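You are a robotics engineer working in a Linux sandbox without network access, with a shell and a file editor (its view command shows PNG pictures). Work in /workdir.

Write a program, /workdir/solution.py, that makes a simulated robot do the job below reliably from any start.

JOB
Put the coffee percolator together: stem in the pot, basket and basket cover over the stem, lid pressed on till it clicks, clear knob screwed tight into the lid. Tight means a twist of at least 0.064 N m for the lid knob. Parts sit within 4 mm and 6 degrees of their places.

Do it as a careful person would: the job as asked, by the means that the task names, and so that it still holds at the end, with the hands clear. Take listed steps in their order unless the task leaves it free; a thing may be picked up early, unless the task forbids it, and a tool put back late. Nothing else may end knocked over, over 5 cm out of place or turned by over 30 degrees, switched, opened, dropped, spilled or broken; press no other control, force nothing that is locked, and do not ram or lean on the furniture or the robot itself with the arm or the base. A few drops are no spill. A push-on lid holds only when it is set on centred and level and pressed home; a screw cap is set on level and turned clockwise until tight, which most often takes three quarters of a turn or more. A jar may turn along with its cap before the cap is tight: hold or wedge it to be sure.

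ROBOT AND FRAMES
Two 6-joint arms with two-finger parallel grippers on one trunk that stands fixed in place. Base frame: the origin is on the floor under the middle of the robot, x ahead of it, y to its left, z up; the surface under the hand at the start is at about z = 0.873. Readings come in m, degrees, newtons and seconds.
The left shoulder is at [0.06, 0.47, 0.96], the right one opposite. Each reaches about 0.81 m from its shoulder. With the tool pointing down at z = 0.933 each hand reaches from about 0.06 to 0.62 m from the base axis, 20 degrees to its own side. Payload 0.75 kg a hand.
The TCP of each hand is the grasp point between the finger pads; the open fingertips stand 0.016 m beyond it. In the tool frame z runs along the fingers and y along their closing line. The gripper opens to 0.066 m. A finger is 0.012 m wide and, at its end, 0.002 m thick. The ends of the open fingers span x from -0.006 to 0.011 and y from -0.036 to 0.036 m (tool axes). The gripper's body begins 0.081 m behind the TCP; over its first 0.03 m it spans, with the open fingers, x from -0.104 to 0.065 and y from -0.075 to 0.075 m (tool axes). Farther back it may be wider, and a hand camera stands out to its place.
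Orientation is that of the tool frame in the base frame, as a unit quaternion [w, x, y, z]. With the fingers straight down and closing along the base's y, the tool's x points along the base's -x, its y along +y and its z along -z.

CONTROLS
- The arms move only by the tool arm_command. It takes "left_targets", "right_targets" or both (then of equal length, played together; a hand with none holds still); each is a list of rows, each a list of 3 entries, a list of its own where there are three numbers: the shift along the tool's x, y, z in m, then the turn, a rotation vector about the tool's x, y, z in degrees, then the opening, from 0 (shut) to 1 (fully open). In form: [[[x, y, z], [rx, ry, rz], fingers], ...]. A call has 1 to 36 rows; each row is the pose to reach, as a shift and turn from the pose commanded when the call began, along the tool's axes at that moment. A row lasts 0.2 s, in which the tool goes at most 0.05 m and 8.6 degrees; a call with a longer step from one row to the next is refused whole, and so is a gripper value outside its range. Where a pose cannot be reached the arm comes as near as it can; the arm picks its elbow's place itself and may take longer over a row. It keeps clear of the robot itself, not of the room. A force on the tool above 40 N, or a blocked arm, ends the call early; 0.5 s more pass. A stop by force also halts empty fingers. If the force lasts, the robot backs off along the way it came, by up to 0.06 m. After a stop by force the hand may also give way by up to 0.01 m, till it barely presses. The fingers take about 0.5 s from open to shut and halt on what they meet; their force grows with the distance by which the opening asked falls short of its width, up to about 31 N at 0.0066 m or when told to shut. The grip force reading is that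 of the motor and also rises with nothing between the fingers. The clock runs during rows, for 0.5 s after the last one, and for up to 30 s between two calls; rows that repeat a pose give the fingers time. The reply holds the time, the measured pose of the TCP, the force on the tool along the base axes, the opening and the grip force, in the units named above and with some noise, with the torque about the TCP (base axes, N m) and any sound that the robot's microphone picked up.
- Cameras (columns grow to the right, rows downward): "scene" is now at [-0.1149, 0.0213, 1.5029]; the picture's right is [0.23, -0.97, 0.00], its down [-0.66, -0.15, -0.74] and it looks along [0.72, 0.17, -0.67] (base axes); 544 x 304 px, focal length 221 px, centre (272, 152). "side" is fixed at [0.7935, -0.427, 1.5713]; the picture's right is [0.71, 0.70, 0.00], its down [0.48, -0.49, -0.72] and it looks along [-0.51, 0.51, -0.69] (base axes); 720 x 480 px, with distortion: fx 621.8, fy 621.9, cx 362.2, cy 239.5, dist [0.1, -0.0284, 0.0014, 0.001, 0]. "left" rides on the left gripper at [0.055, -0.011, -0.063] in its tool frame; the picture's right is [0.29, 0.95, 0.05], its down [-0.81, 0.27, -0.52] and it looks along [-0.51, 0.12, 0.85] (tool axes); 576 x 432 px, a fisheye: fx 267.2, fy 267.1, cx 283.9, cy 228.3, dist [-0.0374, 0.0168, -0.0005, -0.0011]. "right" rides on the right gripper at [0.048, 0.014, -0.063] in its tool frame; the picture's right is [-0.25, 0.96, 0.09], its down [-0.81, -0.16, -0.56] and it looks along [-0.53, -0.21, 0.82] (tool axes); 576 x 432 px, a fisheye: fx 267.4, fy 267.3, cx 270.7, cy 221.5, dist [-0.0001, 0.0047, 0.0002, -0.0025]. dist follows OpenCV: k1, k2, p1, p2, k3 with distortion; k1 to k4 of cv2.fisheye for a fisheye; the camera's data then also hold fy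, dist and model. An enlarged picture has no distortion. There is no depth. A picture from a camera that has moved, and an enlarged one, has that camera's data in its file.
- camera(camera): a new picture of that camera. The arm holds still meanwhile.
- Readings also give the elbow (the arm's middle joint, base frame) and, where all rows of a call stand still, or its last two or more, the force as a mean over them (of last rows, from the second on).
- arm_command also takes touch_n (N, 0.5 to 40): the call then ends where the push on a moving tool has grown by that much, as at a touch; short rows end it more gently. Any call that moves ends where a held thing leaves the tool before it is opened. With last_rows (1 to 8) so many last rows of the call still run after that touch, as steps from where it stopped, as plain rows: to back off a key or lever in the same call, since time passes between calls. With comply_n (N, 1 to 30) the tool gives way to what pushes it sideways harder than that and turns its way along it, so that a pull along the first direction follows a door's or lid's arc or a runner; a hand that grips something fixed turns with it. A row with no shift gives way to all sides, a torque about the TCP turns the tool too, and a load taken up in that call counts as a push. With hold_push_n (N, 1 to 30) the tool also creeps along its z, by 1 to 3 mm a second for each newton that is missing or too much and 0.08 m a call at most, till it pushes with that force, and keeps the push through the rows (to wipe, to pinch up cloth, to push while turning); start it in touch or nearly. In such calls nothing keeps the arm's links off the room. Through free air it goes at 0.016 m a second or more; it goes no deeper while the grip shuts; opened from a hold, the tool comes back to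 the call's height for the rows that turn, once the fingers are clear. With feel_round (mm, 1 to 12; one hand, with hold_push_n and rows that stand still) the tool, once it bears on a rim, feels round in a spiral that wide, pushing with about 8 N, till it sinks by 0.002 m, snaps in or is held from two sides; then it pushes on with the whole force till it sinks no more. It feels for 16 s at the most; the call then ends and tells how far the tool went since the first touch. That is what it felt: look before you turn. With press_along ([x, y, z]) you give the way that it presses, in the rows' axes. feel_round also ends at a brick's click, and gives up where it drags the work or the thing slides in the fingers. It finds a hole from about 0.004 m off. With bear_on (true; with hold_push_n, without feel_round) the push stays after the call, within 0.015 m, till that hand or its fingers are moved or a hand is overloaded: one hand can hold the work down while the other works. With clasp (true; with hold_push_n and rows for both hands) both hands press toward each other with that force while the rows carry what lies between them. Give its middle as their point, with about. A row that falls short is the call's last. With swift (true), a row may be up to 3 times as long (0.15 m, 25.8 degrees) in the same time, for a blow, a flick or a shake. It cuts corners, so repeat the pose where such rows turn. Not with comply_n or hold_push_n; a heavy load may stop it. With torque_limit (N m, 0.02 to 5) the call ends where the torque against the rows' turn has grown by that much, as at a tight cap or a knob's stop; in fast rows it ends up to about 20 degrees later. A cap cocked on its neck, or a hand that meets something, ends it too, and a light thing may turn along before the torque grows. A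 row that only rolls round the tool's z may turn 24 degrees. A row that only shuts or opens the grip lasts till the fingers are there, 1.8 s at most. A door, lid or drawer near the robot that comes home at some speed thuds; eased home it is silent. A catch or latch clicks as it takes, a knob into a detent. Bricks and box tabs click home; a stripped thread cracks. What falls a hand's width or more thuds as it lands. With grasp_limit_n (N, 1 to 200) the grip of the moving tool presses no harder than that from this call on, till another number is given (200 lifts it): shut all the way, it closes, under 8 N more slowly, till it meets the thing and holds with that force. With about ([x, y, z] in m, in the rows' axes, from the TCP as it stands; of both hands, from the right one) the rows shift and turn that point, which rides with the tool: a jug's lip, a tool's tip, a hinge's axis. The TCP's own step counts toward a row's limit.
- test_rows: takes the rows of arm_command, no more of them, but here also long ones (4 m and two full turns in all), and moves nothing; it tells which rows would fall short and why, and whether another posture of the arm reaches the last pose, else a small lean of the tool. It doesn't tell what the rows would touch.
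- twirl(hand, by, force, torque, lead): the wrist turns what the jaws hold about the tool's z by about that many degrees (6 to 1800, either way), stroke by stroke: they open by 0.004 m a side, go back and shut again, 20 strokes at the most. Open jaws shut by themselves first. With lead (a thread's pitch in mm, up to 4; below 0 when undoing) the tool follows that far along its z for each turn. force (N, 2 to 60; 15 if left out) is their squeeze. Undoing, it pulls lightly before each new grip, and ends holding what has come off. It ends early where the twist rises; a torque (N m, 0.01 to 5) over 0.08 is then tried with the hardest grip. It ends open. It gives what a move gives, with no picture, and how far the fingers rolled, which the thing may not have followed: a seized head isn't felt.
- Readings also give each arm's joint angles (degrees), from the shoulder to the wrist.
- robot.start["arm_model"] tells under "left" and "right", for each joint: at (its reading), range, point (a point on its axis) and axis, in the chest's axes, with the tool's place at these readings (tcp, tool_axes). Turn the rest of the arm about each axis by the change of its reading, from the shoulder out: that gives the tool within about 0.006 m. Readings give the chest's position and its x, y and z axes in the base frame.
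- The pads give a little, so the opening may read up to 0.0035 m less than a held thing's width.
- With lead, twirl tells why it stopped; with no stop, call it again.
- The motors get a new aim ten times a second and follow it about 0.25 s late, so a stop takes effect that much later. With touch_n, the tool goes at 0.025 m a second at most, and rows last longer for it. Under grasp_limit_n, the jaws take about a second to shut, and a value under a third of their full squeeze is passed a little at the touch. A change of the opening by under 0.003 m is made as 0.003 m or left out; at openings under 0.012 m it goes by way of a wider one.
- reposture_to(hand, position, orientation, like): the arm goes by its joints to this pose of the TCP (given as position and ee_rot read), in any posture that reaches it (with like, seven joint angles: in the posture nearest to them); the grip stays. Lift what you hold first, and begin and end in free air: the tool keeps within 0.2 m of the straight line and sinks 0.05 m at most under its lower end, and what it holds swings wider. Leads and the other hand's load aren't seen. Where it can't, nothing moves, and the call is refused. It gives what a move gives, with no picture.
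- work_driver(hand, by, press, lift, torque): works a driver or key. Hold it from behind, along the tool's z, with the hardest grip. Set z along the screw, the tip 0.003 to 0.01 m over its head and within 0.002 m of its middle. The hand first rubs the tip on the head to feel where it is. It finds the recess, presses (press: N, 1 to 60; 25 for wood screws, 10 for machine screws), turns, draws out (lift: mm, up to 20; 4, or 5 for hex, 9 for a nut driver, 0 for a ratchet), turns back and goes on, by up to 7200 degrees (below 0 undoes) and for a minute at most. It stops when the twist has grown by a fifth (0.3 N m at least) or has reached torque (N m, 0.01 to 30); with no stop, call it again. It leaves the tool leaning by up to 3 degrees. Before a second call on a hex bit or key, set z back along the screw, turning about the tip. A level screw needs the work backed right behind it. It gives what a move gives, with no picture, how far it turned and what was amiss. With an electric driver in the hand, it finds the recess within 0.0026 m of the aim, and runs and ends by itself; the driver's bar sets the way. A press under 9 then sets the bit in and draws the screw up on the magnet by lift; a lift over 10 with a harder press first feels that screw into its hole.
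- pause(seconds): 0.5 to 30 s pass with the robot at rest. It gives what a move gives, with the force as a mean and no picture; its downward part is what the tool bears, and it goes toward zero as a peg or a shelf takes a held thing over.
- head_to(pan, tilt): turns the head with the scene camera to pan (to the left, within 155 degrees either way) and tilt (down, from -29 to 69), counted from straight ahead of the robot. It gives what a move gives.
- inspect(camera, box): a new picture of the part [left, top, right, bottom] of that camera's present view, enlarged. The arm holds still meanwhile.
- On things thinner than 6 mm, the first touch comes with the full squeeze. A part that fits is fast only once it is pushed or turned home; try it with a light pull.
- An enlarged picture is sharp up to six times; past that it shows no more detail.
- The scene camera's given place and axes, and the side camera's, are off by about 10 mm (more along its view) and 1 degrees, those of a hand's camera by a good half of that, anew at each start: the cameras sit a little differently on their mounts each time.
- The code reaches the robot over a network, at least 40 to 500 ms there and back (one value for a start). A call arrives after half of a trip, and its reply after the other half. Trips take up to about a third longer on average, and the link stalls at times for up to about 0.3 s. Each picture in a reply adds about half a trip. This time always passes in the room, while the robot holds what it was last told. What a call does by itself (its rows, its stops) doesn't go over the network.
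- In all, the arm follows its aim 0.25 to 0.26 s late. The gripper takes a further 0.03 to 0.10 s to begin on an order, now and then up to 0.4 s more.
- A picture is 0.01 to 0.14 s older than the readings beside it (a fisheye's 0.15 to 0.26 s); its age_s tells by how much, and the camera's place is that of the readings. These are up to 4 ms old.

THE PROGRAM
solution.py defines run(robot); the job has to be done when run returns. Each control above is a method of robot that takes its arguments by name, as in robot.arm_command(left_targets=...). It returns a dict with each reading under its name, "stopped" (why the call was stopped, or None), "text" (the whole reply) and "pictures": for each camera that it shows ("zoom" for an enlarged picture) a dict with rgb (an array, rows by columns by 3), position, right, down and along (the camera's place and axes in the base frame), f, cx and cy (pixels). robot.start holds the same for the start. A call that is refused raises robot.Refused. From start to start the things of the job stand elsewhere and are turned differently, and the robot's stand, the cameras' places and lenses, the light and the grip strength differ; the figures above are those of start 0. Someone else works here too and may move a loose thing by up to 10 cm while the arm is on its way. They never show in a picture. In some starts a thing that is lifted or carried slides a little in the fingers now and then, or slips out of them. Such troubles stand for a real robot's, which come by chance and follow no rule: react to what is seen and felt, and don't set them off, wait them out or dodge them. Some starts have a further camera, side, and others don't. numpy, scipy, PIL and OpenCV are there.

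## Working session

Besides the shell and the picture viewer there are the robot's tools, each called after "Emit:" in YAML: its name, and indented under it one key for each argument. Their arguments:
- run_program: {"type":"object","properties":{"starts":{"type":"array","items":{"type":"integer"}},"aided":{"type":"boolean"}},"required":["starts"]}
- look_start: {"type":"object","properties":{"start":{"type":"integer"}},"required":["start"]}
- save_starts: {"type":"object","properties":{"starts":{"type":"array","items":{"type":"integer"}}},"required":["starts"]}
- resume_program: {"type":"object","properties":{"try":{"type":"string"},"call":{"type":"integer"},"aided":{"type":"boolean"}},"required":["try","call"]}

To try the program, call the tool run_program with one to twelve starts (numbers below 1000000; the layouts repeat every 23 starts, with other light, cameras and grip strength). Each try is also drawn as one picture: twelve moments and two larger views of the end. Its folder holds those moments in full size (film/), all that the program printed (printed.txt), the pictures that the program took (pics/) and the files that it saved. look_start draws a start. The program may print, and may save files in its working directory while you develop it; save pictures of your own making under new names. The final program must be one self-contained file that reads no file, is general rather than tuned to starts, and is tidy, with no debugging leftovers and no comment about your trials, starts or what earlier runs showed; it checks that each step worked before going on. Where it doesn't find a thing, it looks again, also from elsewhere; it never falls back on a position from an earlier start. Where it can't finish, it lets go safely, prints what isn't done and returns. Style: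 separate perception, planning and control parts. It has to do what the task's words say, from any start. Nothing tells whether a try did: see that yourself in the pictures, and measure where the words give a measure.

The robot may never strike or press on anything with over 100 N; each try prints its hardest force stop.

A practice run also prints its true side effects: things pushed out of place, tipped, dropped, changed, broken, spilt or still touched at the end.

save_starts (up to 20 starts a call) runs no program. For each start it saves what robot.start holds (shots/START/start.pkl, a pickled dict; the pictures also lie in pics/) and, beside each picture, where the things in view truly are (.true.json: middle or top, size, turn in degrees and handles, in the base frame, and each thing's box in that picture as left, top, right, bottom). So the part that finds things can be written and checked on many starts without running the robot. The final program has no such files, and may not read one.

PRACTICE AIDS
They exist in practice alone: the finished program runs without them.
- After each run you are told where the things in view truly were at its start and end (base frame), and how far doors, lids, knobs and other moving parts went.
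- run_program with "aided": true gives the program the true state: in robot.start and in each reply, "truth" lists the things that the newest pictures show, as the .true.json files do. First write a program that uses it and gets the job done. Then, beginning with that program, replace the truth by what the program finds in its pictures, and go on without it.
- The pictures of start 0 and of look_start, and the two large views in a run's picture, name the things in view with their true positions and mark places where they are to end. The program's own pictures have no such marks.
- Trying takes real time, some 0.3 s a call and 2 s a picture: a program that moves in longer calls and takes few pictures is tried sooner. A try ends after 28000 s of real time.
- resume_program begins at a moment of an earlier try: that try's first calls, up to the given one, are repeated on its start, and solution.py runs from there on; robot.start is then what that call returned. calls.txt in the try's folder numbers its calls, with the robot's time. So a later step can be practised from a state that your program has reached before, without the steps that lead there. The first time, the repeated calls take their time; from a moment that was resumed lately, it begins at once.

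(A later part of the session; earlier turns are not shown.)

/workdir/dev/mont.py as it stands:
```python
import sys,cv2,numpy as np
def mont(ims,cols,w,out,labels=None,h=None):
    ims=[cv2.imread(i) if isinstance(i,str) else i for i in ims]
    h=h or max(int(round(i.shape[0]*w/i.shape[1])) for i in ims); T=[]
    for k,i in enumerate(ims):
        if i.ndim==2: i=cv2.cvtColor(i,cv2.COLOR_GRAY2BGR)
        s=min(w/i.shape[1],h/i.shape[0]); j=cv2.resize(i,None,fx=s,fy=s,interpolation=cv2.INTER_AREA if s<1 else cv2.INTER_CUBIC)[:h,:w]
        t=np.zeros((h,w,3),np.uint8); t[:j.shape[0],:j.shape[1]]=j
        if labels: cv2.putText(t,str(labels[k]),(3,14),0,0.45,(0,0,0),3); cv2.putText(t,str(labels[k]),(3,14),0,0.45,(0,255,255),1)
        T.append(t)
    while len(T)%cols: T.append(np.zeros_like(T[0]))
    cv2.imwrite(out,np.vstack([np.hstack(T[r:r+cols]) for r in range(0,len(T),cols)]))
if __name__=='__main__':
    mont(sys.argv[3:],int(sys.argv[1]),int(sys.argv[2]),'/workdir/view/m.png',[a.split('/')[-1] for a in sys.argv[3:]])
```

```bash
cd /workdir && cat dev/resume.py dev/map.py; ls runs/032_start118 | head -30; cat dev/dbg.py; cat src/e_search.py
```

```text
def restored(robot,f):
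    D=pickle.load(open(f,'rb')); robot.start={**D['start'],**{k:v for k,v in robot.start.items() if k!='pictures'},'pictures':{}}
    r=robot.pause(seconds=0.5); robot.start.update({k:v for k,v in r.items() if k!='pictures'}); CALLS[0]=D['calls']+1
    J=Job(Counting(robot)); c,W=J.calibration,J.world; c.state,c.covariance=D['state'].copy(),D['cov']
    c.prior=c.state.copy(); c.SPREAD=np.where(np.diag(D['cov'])**.5<0.98*c.SPREAD,0.02*c.SPREAD,c.SPREAD)
    W.poses={k:Pose(*v) for k,v in D['poses'].items()}; W.fitted=list(D['fitted']); W.handle=D['handle']; W.worktop=Worktop.__new__(Worktop); W.worktop.__dict__=D['top']
    for h,k in zip(J.hands,D['calibrated']): h.calibrated=k
    J.surveyed=J.first_view=True
    return J
def truth(robot,cam='scene'): return {NAMES[t['name']]:(t['centre'],t['tilt'],t['yaw']) for t in robot.camera(camera=cam)['truth'] if t['name'] in NAMES}
from plan2 import *
ims=[]
for pat in sys.argv[1:]:
  for f in sorted(glob.glob(f'/workdir/runs/{pat}*/state_survey.pkl')):
    W,L,R=restore(f); T=W.worktop; im=cv2.resize(np.dstack([(T.distance>0)*200+30]*3).astype(np.uint8),None,fx=2,fy=2); px=lambda p:tuple(((p[:2]-T.CORNER)/T.CELL*2)[::-1].astype(int))
    for c in T.clutter: cv2.circle(im,px(c),1+int((c[4]-W.counter)/0.04),(255,120,0),-1)
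    for k in W.poses:
        for t in tubes_of(W,k): cv2.circle(im,px(np.array(t)),int(t[3]/T.CELL*2),(0,0,255),1)
    im=im[::-1,::-1].copy(); cv2.putText(im,f.split('/')[-2],(5,15),0,0.5,(0,255,255)); ims.append(im)
mont(ims,min(3,len(ims)),440,'/workdir/view/m.png')
calls.txt
film
film.png
log.txt
pics
printed.txt
solution.py
state_c040.pkl
state_c054.pkl
state_c068.pkl
state_c082.pkl
state_c099.pkl
state_c115.pkl
state_c117.pkl
state_c119.pkl
state_c121.pkl
state_c123.pkl
state_c125.pkl
state_survey.pkl
v001_stem.jpg
v001_stem.pkl
v002_cover.jpg
v002_cover.pkl
v003_lid.jpg
v003_lid.pkl
v004_cover.jpg
v004_cover.pkl
v005_lid.jpg
v005_lid.pkl
v006_stem.jpg
import pickle,os,time
NAMES={'percolator pot':'pot','percolator stem':'stem','percolator basket':'basket','basket cover':'cover','percolator lid':'lid','lid knob':'knob'}
np.set_printoptions(precision=1,suppress=True,linewidth=200)
NP=[0]; LOG=open('log.txt','w'); CALLS=[0]; NOW=[0]
def log(*a): print(f'[{CALLS[0]} {NOW[0]:.0f}s]',*a,file=LOG,flush=True)
def snap(v,bodies,screens,tag):
    k=min(1.5,1400/v.rgb.shape[1]); im=cv2.resize(np.ascontiguousarray(v.rgb[...,::-1]),None,fx=k,fy=k,interpolation=cv2.INTER_CUBIC)
    for b in bodies:
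        P,T,_=v.open_outline(b,screens)
        if len(P)==0: continue
        u,n=v.trace(P,T); w=v.match(u,n,1.2)[1]; u=(u+.5)*k-.5
        for i,x in enumerate(u): cv2.circle(im,tuple(np.rint(x*16).astype(int)),12,(0,0,255) if w[i]<0.4 else (0,255,255),-1,cv2.LINE_AA,4)
    NP[0]+=1; cv2.imwrite(f'v{NP[0]:03d}_{tag}.jpg',im)
class Counting:
    def __init__(s,r): s._r=r
    def __getattr__(s,k):
        f=getattr(s._r,k)
        if k in('start','Refused'): return f
        def g(**a):
            CALLS[0]+=1; r=f(**a); NOW[0]=r.get('time',NOW[0])
            if r.get('heard') or r.get('stopped'): log('!!',r.get('heard'),r.get('stopped'))
            return r
        return g
def keep(v,tag,**more):
    pickle.dump(dict(png=cv2.imencode('.png',v.rgb)[1],f=v.focal,c=v.centre+.5,p=v.pose.p,R=v.pose.R,**more),open(f'v{NP[0]:03d}_{tag}.pkl','wb'))
def flat(b): return ('block',b.planes) if isinstance(b,Block) else (nameof(b.shape),b.shape.scale,b.pose.p,b.pose.R)
def nameof(shape): return next(k for k in SHAPES if SHAPES[k].drawing[0] is shape.drawing[0])
_locate,_find=locate,find; DEPTH=[0]
def locate(view,guess,screens,reach,*a,**k):
    g=_locate(view,guess,screens,reach,*a,**k)
    if isinstance(guess.shape,Fingers): log('  fingers %.2f'%g.score)
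    elif not DEPTH[0]:
        n=nameof(guess.shape); snap(view,[g],screens,n); keep(view,n,guess=flat(guess),screens=[flat(s) for s in screens],reach=reach); h=g.shape.pivot
        log(f'  v{NP[0]} {n} sc {g.score:.2f} sh {g.shown:.2f} lk {likeness(view,g,screens):.2f} r{reach/MM:.0f} d',(g.at(h)-guess.at(h))/MM,'tilt',g.pose.axis[:2]/DEG)
    return g
def find(view,shape,rests,middle,reach,screens,depth):
    DEPTH[0]+=1; g=_find(view,shape,rests,middle,reach,screens,depth); DEPTH[0]-=1; n=nameof(shape)
    if view.camera!='scene' or not g or n=='knob' or CALLS[0]>12: snap(view,[g] if g else [],screens,'find_'+n)
    if view.camera!='scene' or not g or CALLS[0]>12: keep(view,'find_'+n,name=n,scale=shape.scale,middle=middle,reach=reach,screens=[flat(s) for s in screens])
    log(f'  v{NP[0]} find {n} {view.camera} rests {len(rests)}',g and f'lk {likeness(view,g,screens):.2f} {g.pose.p/MM} {g.pose.axis[2]:.2f}')
    return g
def trace(cls,*names):
    for n in names:
        def make(f,n=n):
            def g(s,*a,**k):
                log(n.upper(),getattr(getattr(s,'arm',None),'side',''),*[x if isinstance(x,(str,int,float)) else x/MM for x in a if isinstance(x,(str,int,float,np.ndarray))])
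                try: return f(s,*a,**k)
                except Trouble as e:
                    if not getattr(e,'seen',0): e.seen=1; log('TROUBLE',e)
                    raise
            return g
        if hasattr(cls,n): setattr(cls,n,make(getattr(cls,n)))
def dump(job,tag):
    w=job.world; pickle.dump(dict(start={k:v for k,v in job.robot.start.items() if k!='pictures'},state=w.calibration.state[:32],cov=w.calibration.covariance,poses={k:(p.p,p.R) for k,p in w.poses.items()},fitted=w.fitted,handle=w.handle,top=w.worktop.__dict__,calls=CALLS[0],side=job.worker.arm.side,calibrated=[h.calibrated for h in(job.worker,job.helper)]),open(f'state_{tag}.pkl','wb'))
# ---------------------------------------------------------------------------
# Perception: searching the counter for the parts and for free room
# ---------------------------------------------------------------------------

def scan(view, shape, rest, middle, reach, screens):
    """Scores and poses of the likeliest places for a shape that rests so, within reach of middle."""
    cell = np.clip(0.1 * norm(view.pose.p - middle), 0.03, 0.08)
    ticks = np.arange(-np.ceil(reach / cell), np.ceil(reach / cell) + 1) * cell
    places, scores = [], []
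    for centre in lattice(ticks, ticks, [0]) + middle:
        if norm(centre - middle) > reach + cell / 2 or not view.holds(view.project(centre), -20):
            continue
        points, tangents = Body(shape, rest.shifted(centre)).outline(view.pose.p)
        stride = len(points) // 90 + 1
        points, tangents = points[::stride], tangents[::stride]
        density = view.pixels_per_metre(centre)
        spread = max(1.2, max(0.05 * shape.radius, 1 * MM) * density)
        side = np.linspace(-cell / 2, cell / 2, int(cell * density / (1.3 * spread)) + 1, endpoint=False)
        shifts = lattice(side, side, [0])
        slants = view.slant_of(view.trace(points, tangents)[1])
        scores.append(view.agreement(view.project(points + shifts[:, None]), slants, spread).mean(axis=1))
        places.append(centre + shifts)
    if not places:
        return []
    places, scores = np.vstack(places), np.hstack(scores)
    scores[hidden(places + rest.to_world(UP * shape.height / 2), view.pose.p, screens)] = -np.inf
    return [(scores[i], rest.shifted(places[i])) for i in best_apart(places, scores, 0.015, 12)]


def faintness(view, body):
    """Near 1 where the body's place has the colour of its surroundings, as a clear thing has."""
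    middle = body.at(body.shape.height / 2)
    ticks = np.linspace(-1.4, 1.4, 15) * body.shape.radius * view.pixels_per_metre(middle)
    colours = np.log(sample(view.image, (view.project(middle) + lattice(ticks, ticks))[None])[0] + 10)
    contrast = np.percentile(abs(colours - np.median(colours, axis=0)).mean(axis=1), 70)
    return np.exp(-(contrast / 0.21) ** 4)


def likeness(view, sighting, screens):
    """How much a sighting looks like the real part: above 1 it is to be believed."""
    points, tangents, shown = view.open_outline(sighting, screens)
    if shown < 0.35:
        return 0.0
    pixels, normals = view.trace(points, tangents)
    spread = max(1.0, 0.5 * MM * view.pixels_per_metre(sighting.pose.p))
    evidence = (view.agreement(pixels, view.slant_of(normals), spread).mean() + sighting.score)
    evidence *= min(1.0, 0.7 + shown / 2)
    return evidence * faintness(view, sighting) / 0.8 if sighting.shape.clear else evidence / 1.15


def find(view, shape, rests, middle, reach, screens, depth):
    """The best believable sighting of a shape in one of these resting poses, or None."""
    guesses = [(score, Body(shape, pose)) for rest in rests
               for score, pose in scan(view, shape, rest, middle, reach, screens)]
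    guesses.sort(key=lambda guess: -guess[0] * (faintness(view, guess[1]) if shape.clear else 1))
    sightings = [locate(view, body, screens, 5 * MM, depth=depth) for _, body in guesses[:3 + len(rests) // 4]]
    best = max(sightings, key=lambda sighting: likeness(view, sighting, screens), default=None)
    return best if best and likeness(view, best, screens) > 1 else None


def find_handle(view, pot, screens, before):
    """The bearing of the pot's handle; where the view leaves it open, the one nearest to that before."""
    bearings, lengths = np.arange(-180, 180, 2) * DEG, []
    for angle in bearings:
        line = handle_line(pot, angle)
        tangents = np.tile(unit(np.gradient(line, axis=0)), (2, 1))
        points = np.tile(line, (2, 1))
        sides = np.repeat([-HANDLE_RADIUS, HANDLE_RADIUS], len(line))[:, None]
        points += sides * unit(np.cross(tangents, points - view.pose.p))
        pixels, normals = view.trace(points, tangents)
        shown = view.holds(pixels) & ~hidden(points, view.pose.p, [pot, *screens])
        fit = view.agreement(pixels, view.slant_of(normals), 1.5 * MM * view.pixels_per_metre(line[0]))
        lengths.append((fit - 0.35) @ shown * norm(line[1] - line[0]))
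    return bearings[np.argmax(lengths + 3 * MM * np.cos(bearings - before))]


def disc(radius):
    return cv2.getStructuringElement(cv2.MORPH_ELLIPSE, (2 * radius + 1, 2 * radius + 1))


class Worktop:
    """Where the counter is bare but for the parts, and what else may stand on it."""

    CELL, CORNER, SHAPE = 4 * MM, np.array([0.14, -0.5]), (180, 275)
    TALLEST = 0.11

    def __init__(self, view, counter, parts, screens):
        cells = np.indices(self.SHAPE).reshape(2, -1).T
        self.points = np.c_[cells * self.CELL + self.CORNER, np.full(len(cells), counter)]
        apart = np.min([norm(self.points[:, :2] - part.pose.p[:2]) - part.shape.radius for part in parts], axis=0)
        screens = screens + [Block(part.extent()) for part in parts if part.shape.height < 0.1]
        behind = hidden(self.points, view.pose.p, screens).reshape(self.SHAPE)
        plain = self.plain(view, apart) | (apart < 0).reshape(self.SHAPE)
        bare = cv2.morphologyEx(plain | cv2.dilate(behind.astype(np.uint8), disc(3)), cv2.MORPH_CLOSE, disc(3))
        within = cv2.fillConvexPoly(np.zeros_like(bare), cv2.convexHull(cv2.findNonZero(plain)), 1)
        self.distance = cv2.distanceTransform(np.pad(bare & within, 1), cv2.DIST_L2, 5)[1:-1, 1:-1] * self.CELL
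        self.clutter = self.carve(within & (1 - bare), view.pose.p, counter)

    def plain(self, view, apart):
        """The cells of the even surface that the parts stand on."""
        soft = np.log(cv2.GaussianBlur(view.image, (0, 0), 1.2) + 25)
        slope = np.hypot(cv2.Sobel(soft, -1, 1, 0), cv2.Sobel(soft, -1, 0, 1)).mean(axis=2) / 8
        slope -= cv2.morphologyEx(slope, cv2.MORPH_OPEN, disc(5))
        pixels = view.project(self.points).reshape(*self.SHAPE, 2)
        even = (sample(cv2.dilate(slope, disc(2)), pixels) < 0.01) & view.holds(pixels)
        count, labels = cv2.connectedComponents(cv2.erode(even.astype(np.uint8), disc(2)))
        votes = np.bincount(labels.ravel(), (apart > 0) & (apart < 0.03), count) * (np.arange(count) > 0)
        colours = sample(soft, pixels)
        tone = np.median(colours[labels == votes.argmax()], axis=0)
        shades = {label: np.median(colours[labels == label], axis=0) - tone for label in np.flatnonzero(votes > 8)}
        kept = [label for label, shade in shades.items() if np.ptp(shade) < 0.12 and abs(shade.mean()) < 0.7]
        return cv2.dilate(np.isin(labels, kept).astype(np.uint8), disc(3))

    def carve(self, taken, eye, counter):
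        """Columns (x, y, 0, radius, top) that hold whatever else stands on the counter."""
        taken = cv2.morphologyEx(taken, cv2.MORPH_OPEN, disc(2))
        feet = self.points.reshape(*self.SHAPE, 3)[::4, ::4][taken[::4, ::4] > 0]
        tops = np.full(len(feet), self.TALLEST)
        for height in np.arange(self.TALLEST, 0, -0.005):
            shadows = eye + (feet - eye) * (eye[2] - counter) / (eye[2] - counter - height)
            tops[self.room_at(shadows) > 0] = height
        return np.c_[feet[:, :2], np.tile([0, 3 * self.CELL], (len(feet), 1)), counter + tops]

    def room_at(self, points):
        """How far the bare counter extends round each point."""
        cells = np.rint((points[..., :2] - self.CORNER) / self.CELL).astype(int)
        return self.distance[tuple(np.moveaxis(cells.clip(0, np.array(self.SHAPE) - 1), -1, 0))]
```

```bash
cd /workdir/dev && cat plan2.py mc.py; python3 map.py 032_start118; cp ../view/m.png ../view/m1.png; ls ../runs/032_start118/pics | head -5; python3 mont.py 2 700 ../view/m1.png ../runs/032_start118/pics/$(ls ../runs/032_start118/pics | grep png | sed -n 2p)
```

```text
from lib import *
class A:
    def __init__(s,ch,y): s.chain=ch; s.q=ch.inverse(Pose([0.28,y,1.15],attitude(0,0))); s.gap=0.04
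def restore(f):
    D=pickle.load(open(f,'rb')); ch={h:Chain(D['start'],h) for h in('left','right')}; cal=Calibration(ch,0.87); cal.state=D['state']; W=World(cal)
    W.poses={k:Pose(*v) for k,v in D['poses'].items()}; W.fitted=list(D['fitted']); W.handle=D['handle']; W.worktop=Worktop.__new__(Worktop); W.worktop.__dict__=D['top']
    return W,Planner(W,A(ch['left'],.4)),Planner(W,A(ch['right'],-.4))
def pit(h): return round(np.arctan2(-h.pose.axis[0],-h.pose.axis[2])/DEG)
class Fake:
    "stands in for a Hand: does every move at once"
    def __init__(s,p,tag,o): s.planner,s.tag,s.o,s.W=p,tag,o,p.world; s.load=None; s.calibrated=tag=='L'; s.arm=p.arm
    def park(s): pass
    def calibrate(s,n): s.calibrated=True
    def pick(s,k,h,y): s.load=k; s.h=h; s.c=s.planner.grip(k)[0]; del s.W.poses[k]
    def set_down(s,sp): s.o.append(f'[{s.tag} {s.load} p{pit(s.h)} >{sp[0]:.2f},{sp[1]:.2f}]'); s.W.put(s.load,Pose(sp)); s.load=None
    def draw_pot(s,sp):
        c,g=s.planner.rim_grip(sp)
        if not g: raise Trouble('no rim grip')
        s.o.append(f"[{s.tag} pot c{c:.1f} {s.planner.reach(s.W.poses['pot'].p):.2f}>{s.planner.reach(sp):.2f} p{pit(g[0])}]"); s.W.put('pot',Pose(sp))
    def set_in(s,k): s.o.append(f'{k[:3]} c{s.c:.1f} p{pit(s.h)}'+(f' d{s.planner.fitting(k,s.h)[2]/MM:.0f}' if k=='basket' else ''))
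    def press_home(s): return True
    def let_go(s,r): s.W.put(s.load,s.W.seat(s.load)); s.load=None
    def seated(s,k): return True
def simulate(W,L,R):
    o=[]; J=Job.__new__(Job); J.world=W; J.hands=J.worker,J.helper=[Fake(L,'L',o),Fake(R,'R',o)]; J.moved=[]
    for i in range(16):
        k=next((k for k in ORDER if k not in W.fitted),None)
        if k is None or k not in W.poses: break
        try:
            J.fetch(k)
            if J.worker.load: J.fit(k); W.fitted.append(k)
        except Trouble as e: o.append(f'FAIL {e}'); break
    else: o.append('LOOP')
    return ' '.join(o)
if __name__=='__main__':
    for pat in sys.argv[1:]:
        for f in sorted(glob.glob(f'/workdir/runs/{pat}*/state_survey.pkl')):
            t=time.time(); print(f.split('/')[-2][4:],simulate(*restore(f)),round(time.time()-t))
"planner Monte Carlo: python3 mc.py first count  (seed = case number)"
from plan2 import *
import os
FILES={}
for f in sorted(glob.glob('/workdir/runs/*/state_survey.pkl')):
    D=pickle.load(open(f,'rb'))
    if len(D['poses'])==6 and 'distance' in D['top'] and f.split('/')[-2]>'024': FILES[int(f.split('start')[1].split('/')[0])%23]=f
def shove(W,k,rng,o):
    for _ in range(200):
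        p=W.poses[k].p+heading(rng.uniform(-np.pi,np.pi))*rng.uniform(.04,.1)
        def discs(n,q): return [(q,W.shape(n).radius)]+([(q+heading(W.handle)*.075,.022),(q-heading(W.handle)*.055,.016)] if n=='pot' else [])
        if all(W.worktop.room_at(a)>r+.012 and all(norm(a-b)>r+s+.012 for n in W.poses if n!=k and n not in W.fitted for b,s in discs(n,W.poses[n].p)) for a,r in discs(k,p)):
            W.put(k,Pose(p)); o.append(f'<{k} {p[0]:.2f},{p[1]:.2f}>'); return
class Shaky(Fake):
    def pick(s,k,h,y):
        if k in s.todo: s.todo.remove(k); shove(s.W,k,s.rng,s.o); raise Missing(k)
        super().pick(k,h,y)
    def draw_pot(s,sp):
        if 'pot' in s.todo and not s.W.fitted: s.todo.remove('pot'); shove(s.W,'pot',s.rng,s.o); raise Missing('pot')
        super().draw_pot(sp)
def case(n):
    rng=np.random.default_rng(n); lay=sorted(FILES)[n%len(FILES)]; W,L,R=restore(FILES[lay]); o=[]
    J=Job.__new__(Job); J.world=W; J.hands=J.worker,J.helper=[Shaky(L,'L',o),Shaky(R,'R',o)]; J.moved=[]
    todo=list(rng.choice(['pot','pot']+ORDER,2,replace=False)); todo=list(set(todo))
    for h in J.hands: h.todo,h.rng=todo,rng
    for i in range(24):
        k=next((k for k in ORDER if k not in W.fitted),None)
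        if k is None:
            if L.chain.inverse(L.over_lid(0.028)) is None: o.append('FAIL turn')
            break
        try:
            J.fetch(k)
            if J.worker.load: J.fit(k); W.fitted.append(k)
        except Missing: pass
        except Trouble as e: o.append(f'FAIL {e}'); break
    else: o.append('FAIL loop')
    return J,f'{n} L{lay} '+' '.join(o)
if __name__=='__main__':
    for n in range(int(sys.argv[1]),int(sys.argv[1])+int(sys.argv[2])) if len(sys.argv)==3 else map(int,sys.argv[3:]):
        t=time.time(); print(case(n)[1],round(time.time()-t),flush=True)
000_left.json
000_left.png
000_right.json
000_right.png
000_scene.json
```

View /workdir/view/m.png

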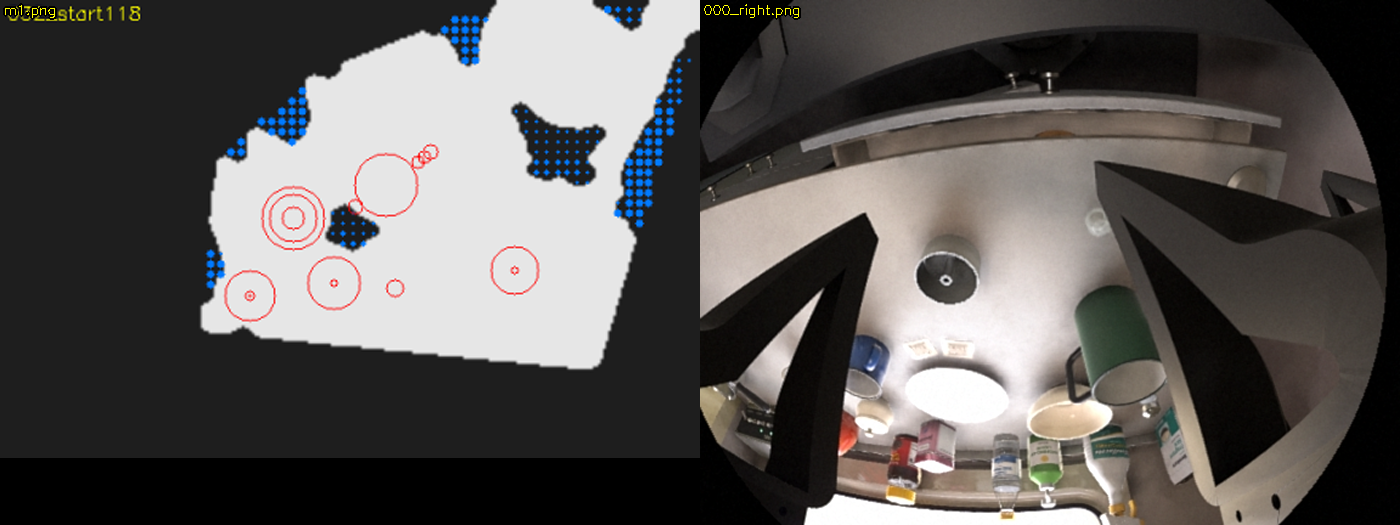

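```bash
cd /workdir && ls runs/032_start118/pics | grep png | head -12; cat src/f_eyes.py; python3 dev/mont.py 1 1400 runs/032_start118/v014_find_knob.jpg
```

```text
000_left.png
000_right.png
000_scene.png
000_side.png
005_scene.png
006_zoom.png
007_zoom.png
008_zoom.png
009_zoom.png
012_zoom.png
014_zoom.png
017_zoom.png
# ---------------------------------------------------------------------------
# Perception: taking pictures
# ---------------------------------------------------------------------------

class Shot(View):
    """A view together with the readings at which it was taken."""

    def __init__(self, picture, camera, q, bracket, calibration):
        super().__init__(picture, calibration.eye(camera, q, bracket))
        self.camera, self.q, self.bracket = camera, q, bracket


def joined(first, second, axis):
    """Two adjoining pictures as one, the second brought to the brightness of the first."""
    ours, theirs = np.take(first, [-2, -1], axis).mean(axis), np.take(second, [0, 1], axis).mean(axis)
    bright = theirs.mean(axis=1) >= 0.9 * np.median(theirs.mean(axis=1))
    gain = np.median((ours[bright] + 1) / (theirs[bright] + 1), axis=0)
    return np.concatenate([first, (second * gain).clip(0, 255).astype(np.uint8)], axis)


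class Camera:
    """The scene camera, or that of an arm."""

    def __init__(self, robot, name, calibration, arm=None):
        self.robot, self.name, self.calibration, self.arm = robot, name, calibration, arm
        self.adopt(robot.start["pictures"].get(name) or self.picture())

    def picture(self):
        return self.robot.camera(camera=self.name)["pictures"][self.name]

    def adopt(self, picture):
        self.lens, self.bracket = picture, self.bracket_of(picture)
        self.size = np.array(picture["rgb"].shape[1::-1])

    def bracket_of(self, picture):
        carrier = self.arm.chain.forward(self.q) if self.arm else Pose()
        return carrier.inverse() @ camera_pose(picture)

    @property
    def q(self):
        return self.arm.q if self.arm else None

    @property
    def mount(self):
        return self.bracket @ self.calibration.mount(self.name)

    @property
    def pose(self):
        return self.calibration.eye(self.name, self.q, self.bracket)

    def doubt(self, point):
        return self.calibration.doubt(self.name, self.q, self.pose, point)

    def pixels(self, local):
        """Where points in the camera's frame lie in its plain picture."""
        lens, local = self.lens, np.atleast_2d(local)
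        if lens.get("model") == "fisheye":
            angle = np.arctan2(norm(local[:, :2]), local[:, 2])
            bent = angle * np.polyval([*lens["dist"][3::-1], 1], angle ** 2)
            flat = unit(local[:, :2]) * bent[:, None]
        else:
            flat = local[:, :2] / np.maximum(local[:, 2:], 0.01)
        return flat * [lens["f"], lens.get("fy", lens["f"])] + [lens["cx"], lens["cy"]]

    def zoom(self, box):
        return self.robot.inspect(camera=self.name, box=[int(round(b)) for b in box])["pictures"]["zoom"]

    def shot(self, picture):
        return Shot(picture, self.name, self.q, self.bracket_of(picture), self.calibration)

    def overview(self):
        """The middle of the view, put together from four enlarged pictures."""
        middle, size = self.size // 2 + [10, 8], self.size // 4
        tiles = [self.zoom(np.r_[corner, corner + size]) for corner in middle + lattice([-1, 0], [-1, 0]) * size]
        rows = [joined(left["rgb"], right["rgb"], 1) for left, right in (tiles[:2], tiles[2:])]
        return self.shot(dict(tiles[0], rgb=joined(*rows, 0)))

    def wide(self):
        """The widest picture that is of use."""
        return self.shot(self.zoom(np.tile(self.size // 2, 2) + [-180, -196, 180, 164]))

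    def look(self, points, margin):
        """An enlarged picture of some points, with a margin (in m) round them."""
        local = self.pose.to_local(points)
        pixels, pad = self.pixels(local), margin * self.lens["f"] / norm(local)[:, None]
        limit = np.minimum(self.size / 2, 185 if self.arm else np.inf)
        first, last = self.size / 2 - limit, self.size / 2 + limit
        low = np.clip((pixels - pad).min(axis=0), first, last - 40)
        high = np.clip((pixels + pad).max(axis=0), low + 40, last)
        return self.shot(self.zoom(np.r_[low, high]))

    def calibrate_mount(self):
        """Finds how a hand's camera sits on its bracket, from where it sees the fingers."""
        shot = self.shot(self.zoom(self.size[[0, 1, 0, 1]] * [0.2, 0.23, 0.78, 0.97]))
        shot.pose = shot.bracket @ self.calibration.mount(self.name)
        fingers = locate(shot, Body(Fingers(self.arm.gap), Pose()), [], 16 * MM, 0.5 * DEG, 20 * MM)
        if fingers.score > 0.45:
            self.calibration.add_fingers(shot, fingers)
```

View /workdir/view/m.png

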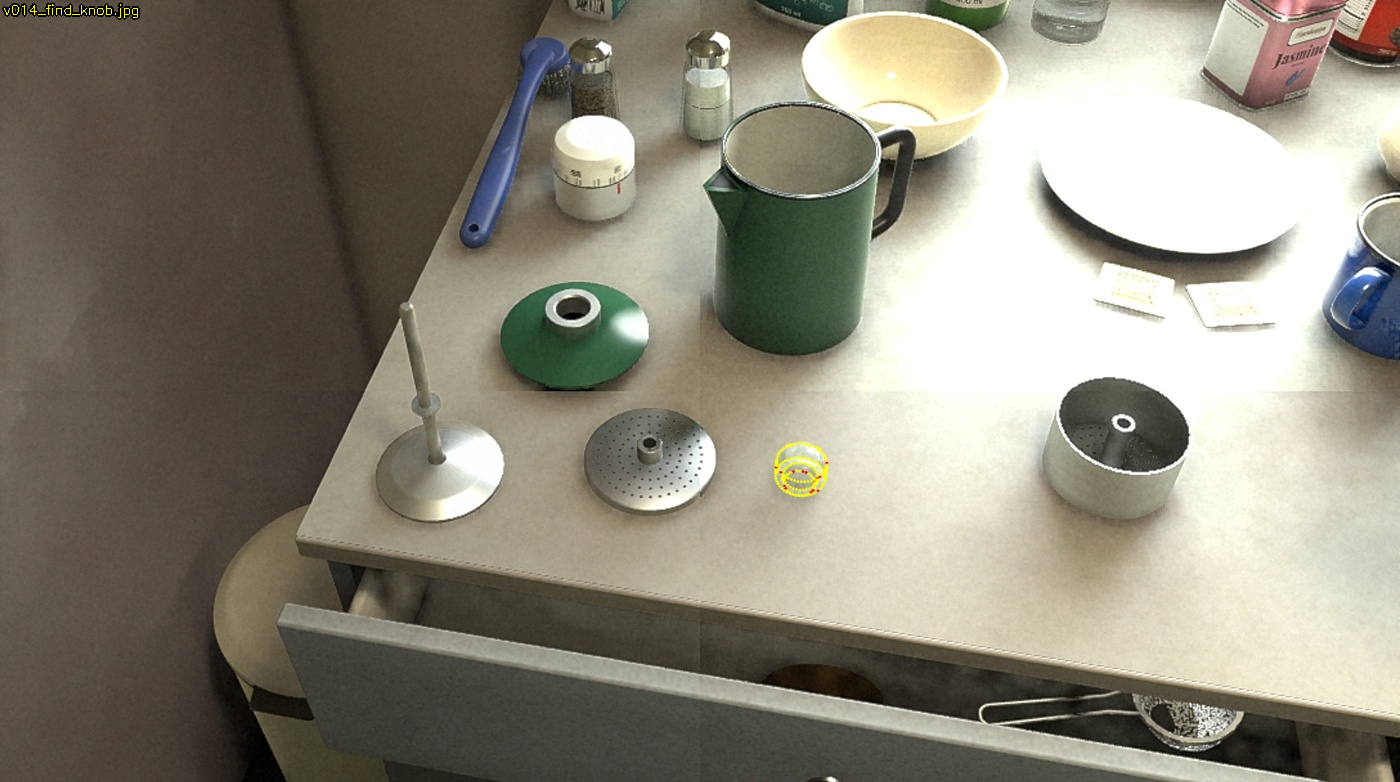

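```bash
cd /workdir && cut -c1-170 runs/032_start119/log.txt | sed -n 30,75p; echo; grep -n "TROUBLE the knob" runs/032_start126/log.txt | head -2; cut -c1-200 runs/032_start126/log.txt | awk -F'[][ ]' '$2>=215 && $2<=345' | grep -vE "settle" | head -70
```

```text
[37 80s] FACE left [310.5 119.7 882.5] knob
[39 93s]   v15 examine knob sc 0.60 sh 1.00 [306.6 118.6 887.5] tilt 0 way 48
[39 93s] TAKE left stem 1.2217304763960306
[41 109s]   v16 stem sc 0.78 sh 0.34 lk 0.00 r15 d [ 0.2 -1.1  0.1] tilt [-0.1  0.7]
[42 111s]   settle [-0.  -0.8 -1. ]
[44 116s]   settle [ 0.7 -0.2  0.9]
[46 119s]   took gap 6.0 pitch 45 q [ 57.9  10.6  98.1 -33.3  99.6 130. ]
[48 121s]   v17 stem sc 0.71 sh 0.57 lk 1.22 r8 d [ 0.1  0.5 -0.5] tilt [-0.2  0.3]
[48 121s] SET_IN left stem
[50 130s]   v18 pot sc 0.15 sh 0.71 lk 0.21 r15 d [-8.3 16.2  6.1] tilt [ 1.1 -2.1]
[50 130s] TROUBLE the pot is not where it was expected
[50 130s] RECOVER 
[50 130s] SEEK  pot False
[50 130s] SEEK_IN_POT  pot
[50 130s] FACE left [514.1  81.  941.2] pot
[50 130s]   face False
[51 130s]   v19 find pot left rests 1 lk 1.04 [616.1 134.9 884.3] 1.00
[51 130s] SET_IN left stem
[51 130s] TROUBLE the stem cannot be brought to the pot as it is held
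[51 130s] RECOVER 
[51 130s] PUT_ASIDE 
[51 130s] SET_DOWN left [468.   60.  874.3]
[52 138s] !! None stopped in row 16 (left hand): the held thing left the tool; the commanded pose is now the measured one
[52 138s] TROUBLE the left arm was stopped: stopped in row 16 (left hand): the held thing left the tool; the commanded pose is now the measured one
[52 138s] RECOVER 
[53 139s] !! thud, thud None
[54 142s] SEEK  stem True
[54 142s] FACE left [468.9  62.5 945.1] stem
[56 146s]   v20 find stem left rests 1 None
[56 146s]   v21 find stem left rests 35 None
[61 163s]   v22 find stem scene rests 1 None
[61 163s]   v23 find stem scene rests 35 lk 1.06 [216.7 193.5 918.3] -0.23
[61 163s] FACE left [222.5 262.1 902. ] stem
[63 200s]   v24 examine stem None
[63 200s]   v25 find stem scene rests 35 lk 1.03 [224.6  -3.8 923.9] -0.23
[63 200s] FACE left [230.5  64.8 907.3] stem
[65 234s]   v26 examine stem None
[65 234s]   v27 find stem scene rests 35 lk 1.02 [213.3  78.7 934.9] -0.29
[65 234s] FACE left [221.7 145.9 914.3] stem
[67 268s]   v28 examine stem None
[67 268s] FACE left [524.  324.  889.3] stem
[69 282s]   v29 find stem left rests 1 None
[69 282s]   v30 find stem left rests 35 lk 1.00 [371.9 376.3 925.5] -0.23
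[70 282s]   v31 examine stem sc 0.53 sh 0.68 [437.7 393.8 888.8] tilt 108 way 10
[70 282s] DRAW_POT left [508.  164.  874.3]
[70 282s] TAKE left pot -0.17453292519943295

153:[335 711s] TROUBLE the knob is not where it was expected
179:[477 1006s] TROUBLE the knob is not where it was expected
[215 464s]   twists False 16 [8, 11, 8, 9, 6, 8, 3, 3, 9, 11, 10, 10, 4, 11, 11, 11]
[219 485s]   v47 lid sc 0.77 sh 0.92 lk 1.36 r10 d [-0.4  0.2  0.2] tilt [ 0.  -0.1]
[225 495s] TURN_KNOB left 9
[244 524s]   twists False 32 [12, 9, 3, 10, 13, 11, 11, 13, 11, 10, 7, 8, 8, 7, 10, 13]
[248 545s]   v48 lid sc 0.75 sh 0.91 lk 1.32 r10 d [0.3 0.1 0. ] tilt [ 0.1 -0.2]
[252 553s] TURN_KNOB left 9
[271 582s]   twists False 48 [12, 6, 7, 3, 12, 12, 8, 6, 16, 8, 9, 13, 12, 13, 6, 9]
[275 603s]   v49 lid sc 0.74 sh 0.92 lk 1.29 r10 d [-0.7  0.6  0.1] tilt [ 0.1 -0.1]
[283 616s] TURN_KNOB left 18
[302 645s]   twists False 64 [9, 9, 15, 15, 8, 9, 7, 7, 14, 7, 11, 7, 4, 5, 11, 5]
[306 666s]   v50 lid sc 0.74 sh 0.91 lk 1.32 r10 d [-2.4  1.3 -0. ] tilt [ 0.1 -0.1]
[314 678s] TURN_KNOB left 18
[333 708s]   twists False 80 [8, 9, 10, 10, 15, 8, 13, 10, 11, 5, 8, 8, 7, 11, 12, 11]
[333 708s] TAKE left knob 2.6179938779914944
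[335 711s]   v51 knob sc 0.37 sh 1.00 lk 0.00 r15 d [ 6.1 -1.5  6.8] tilt [-0.3  1.2]
[335 711s] TROUBLE the knob is not where it was expected
[335 711s] RECOVER 
[337 716s] SEEK  knob False
[337 716s] SEEK_IN_POT  knob
[340 730s]   v52 lid sc 0.81 sh 0.95 lk 1.43 r10 d [-1.2  0.5  0.2] tilt [ 0.1 -0. ]
[345 739s] TURN_KNOB left 9
```

```bash
cd /workdir && cut -c1-200 runs/032_start126/log.txt | awk -F'[][ ]' '$2>=140 && $2<=200' | head -50; sed -n 50,54p runs/032_start119/calls.txt | cut -c1-400; ls runs/032_start126/v04[3-9]*jpg runs/032_start126/v05[01]*jpg; python3 dev/mont.py 4 380 runs/032_start126/v04[2-7]*jpg runs/032_start126/v05[01]*jpg
```

```text
[140 326s]   v38 lid sc 0.87 sh 0.87 lk 1.55 r8 d [-0.7 -0.  -0.2] tilt [-0.1  0. ]
[140 326s] SET_IN left lid
[142 332s]   v39 pot sc 0.87 sh 0.58 lk 1.45 r15 d [-1.1 -0.  -0.5] tilt [-0. -0.]
[142 332s]   aim [  0.    0.  129.2] potz -0.4
[144 336s]   v40 lid sc 0.83 sh 0.87 lk 1.48 r8 d [-0.1 -0.1 -2.7] tilt [ 0.3 -0.2]
[147 342s]   settle [-0.2  0.6  0. ]
[154 353s]   settle [ 0.1  0.7 -1.4]
[155 356s]   lower True miss [-0.   1.5 -1.6] depth 7.4 q [ 60.3   5.3  94.7 -16.3  50.1  22.9]
[155 356s] PRESS_HOME left
[158 361s] !! snap None
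[159 363s] LET_GO left 0.06
[161 367s] TAKE left knob 0.6981317007977318
[163 375s]   v41 knob sc 0.64 sh 1.00 lk 1.76 r15 d [-0.3  0.5 -0.4] tilt [-0.2 -0.1]
[167 382s]   settle [ 1.3  1.7 -1. ]
[172 391s]   settle [-0.1 -0.7  1. ]
[174 395s]   took gap 28.2 pitch -10 q [34.9 22.  94.1  6.7 64.8 68.7]
[176 396s]   v42 knob sc 0.55 sh 0.85 lk 1.17 r8 d [-0.2 -1.1  1. ] tilt [-0.   0.2]
[176 396s] SET_IN left knob
[178 402s]   v43 lid sc 0.91 sh 0.95 lk 1.61 r15 d [-0.8 -0.5  0.8] tilt [-0.1 -0.1]
[179 402s]   v44 lid sc 0.90 sh 0.95 lk 1.60 r5 d [-0.  -0.   0.1] tilt [-0.1 -0.1]
[179 402s]   aim [ -0.   -0.1 153.6] potz 0.2
[181 406s]   v45 knob sc 0.51 sh 0.89 lk 0.00 r8 d [-0.2 -5.5 -3.4] tilt [-0.2 -0.6]
[183 410s]   settle [ 0.8  0.3 -0.3]
[187 417s]   settle [-0.3  0.1  0.8]
[188 419s]   lower True miss [-0.6 -0.2 -1.8] depth 2.8 q [ 51.2  20.4  66.3   5.7  87.6 109.6]
[188 419s] LET_GO left 0.06
[192 427s]   v46 lid sc 0.78 sh 0.96 lk 1.40 r10 d [-0.1 -0.4  0.2] tilt [ 0.1 -0. ]
[194 431s]   settle [ 0.4  0.6 -1.2]
[196 434s] TURN_KNOB left 9
50 130.1 s inspect
51 131.2 s inspect
52 137.5 s arm_command
53 139.3 s arm_command
54 141.8 s arm_command
runs/032_start126/v043_lid.jpg
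runs/032_start126/v044_lid.jpg
runs/032_start126/v045_knob.jpg
runs/032_start126/v046_lid.jpg
runs/032_start126/v047_lid.jpg
runs/032_start126/v048_lid.jpg
runs/032_start126/v049_lid.jpg
runs/032_start126/v050_lid.jpg
runs/032_start126/v051_knob.jpg
```

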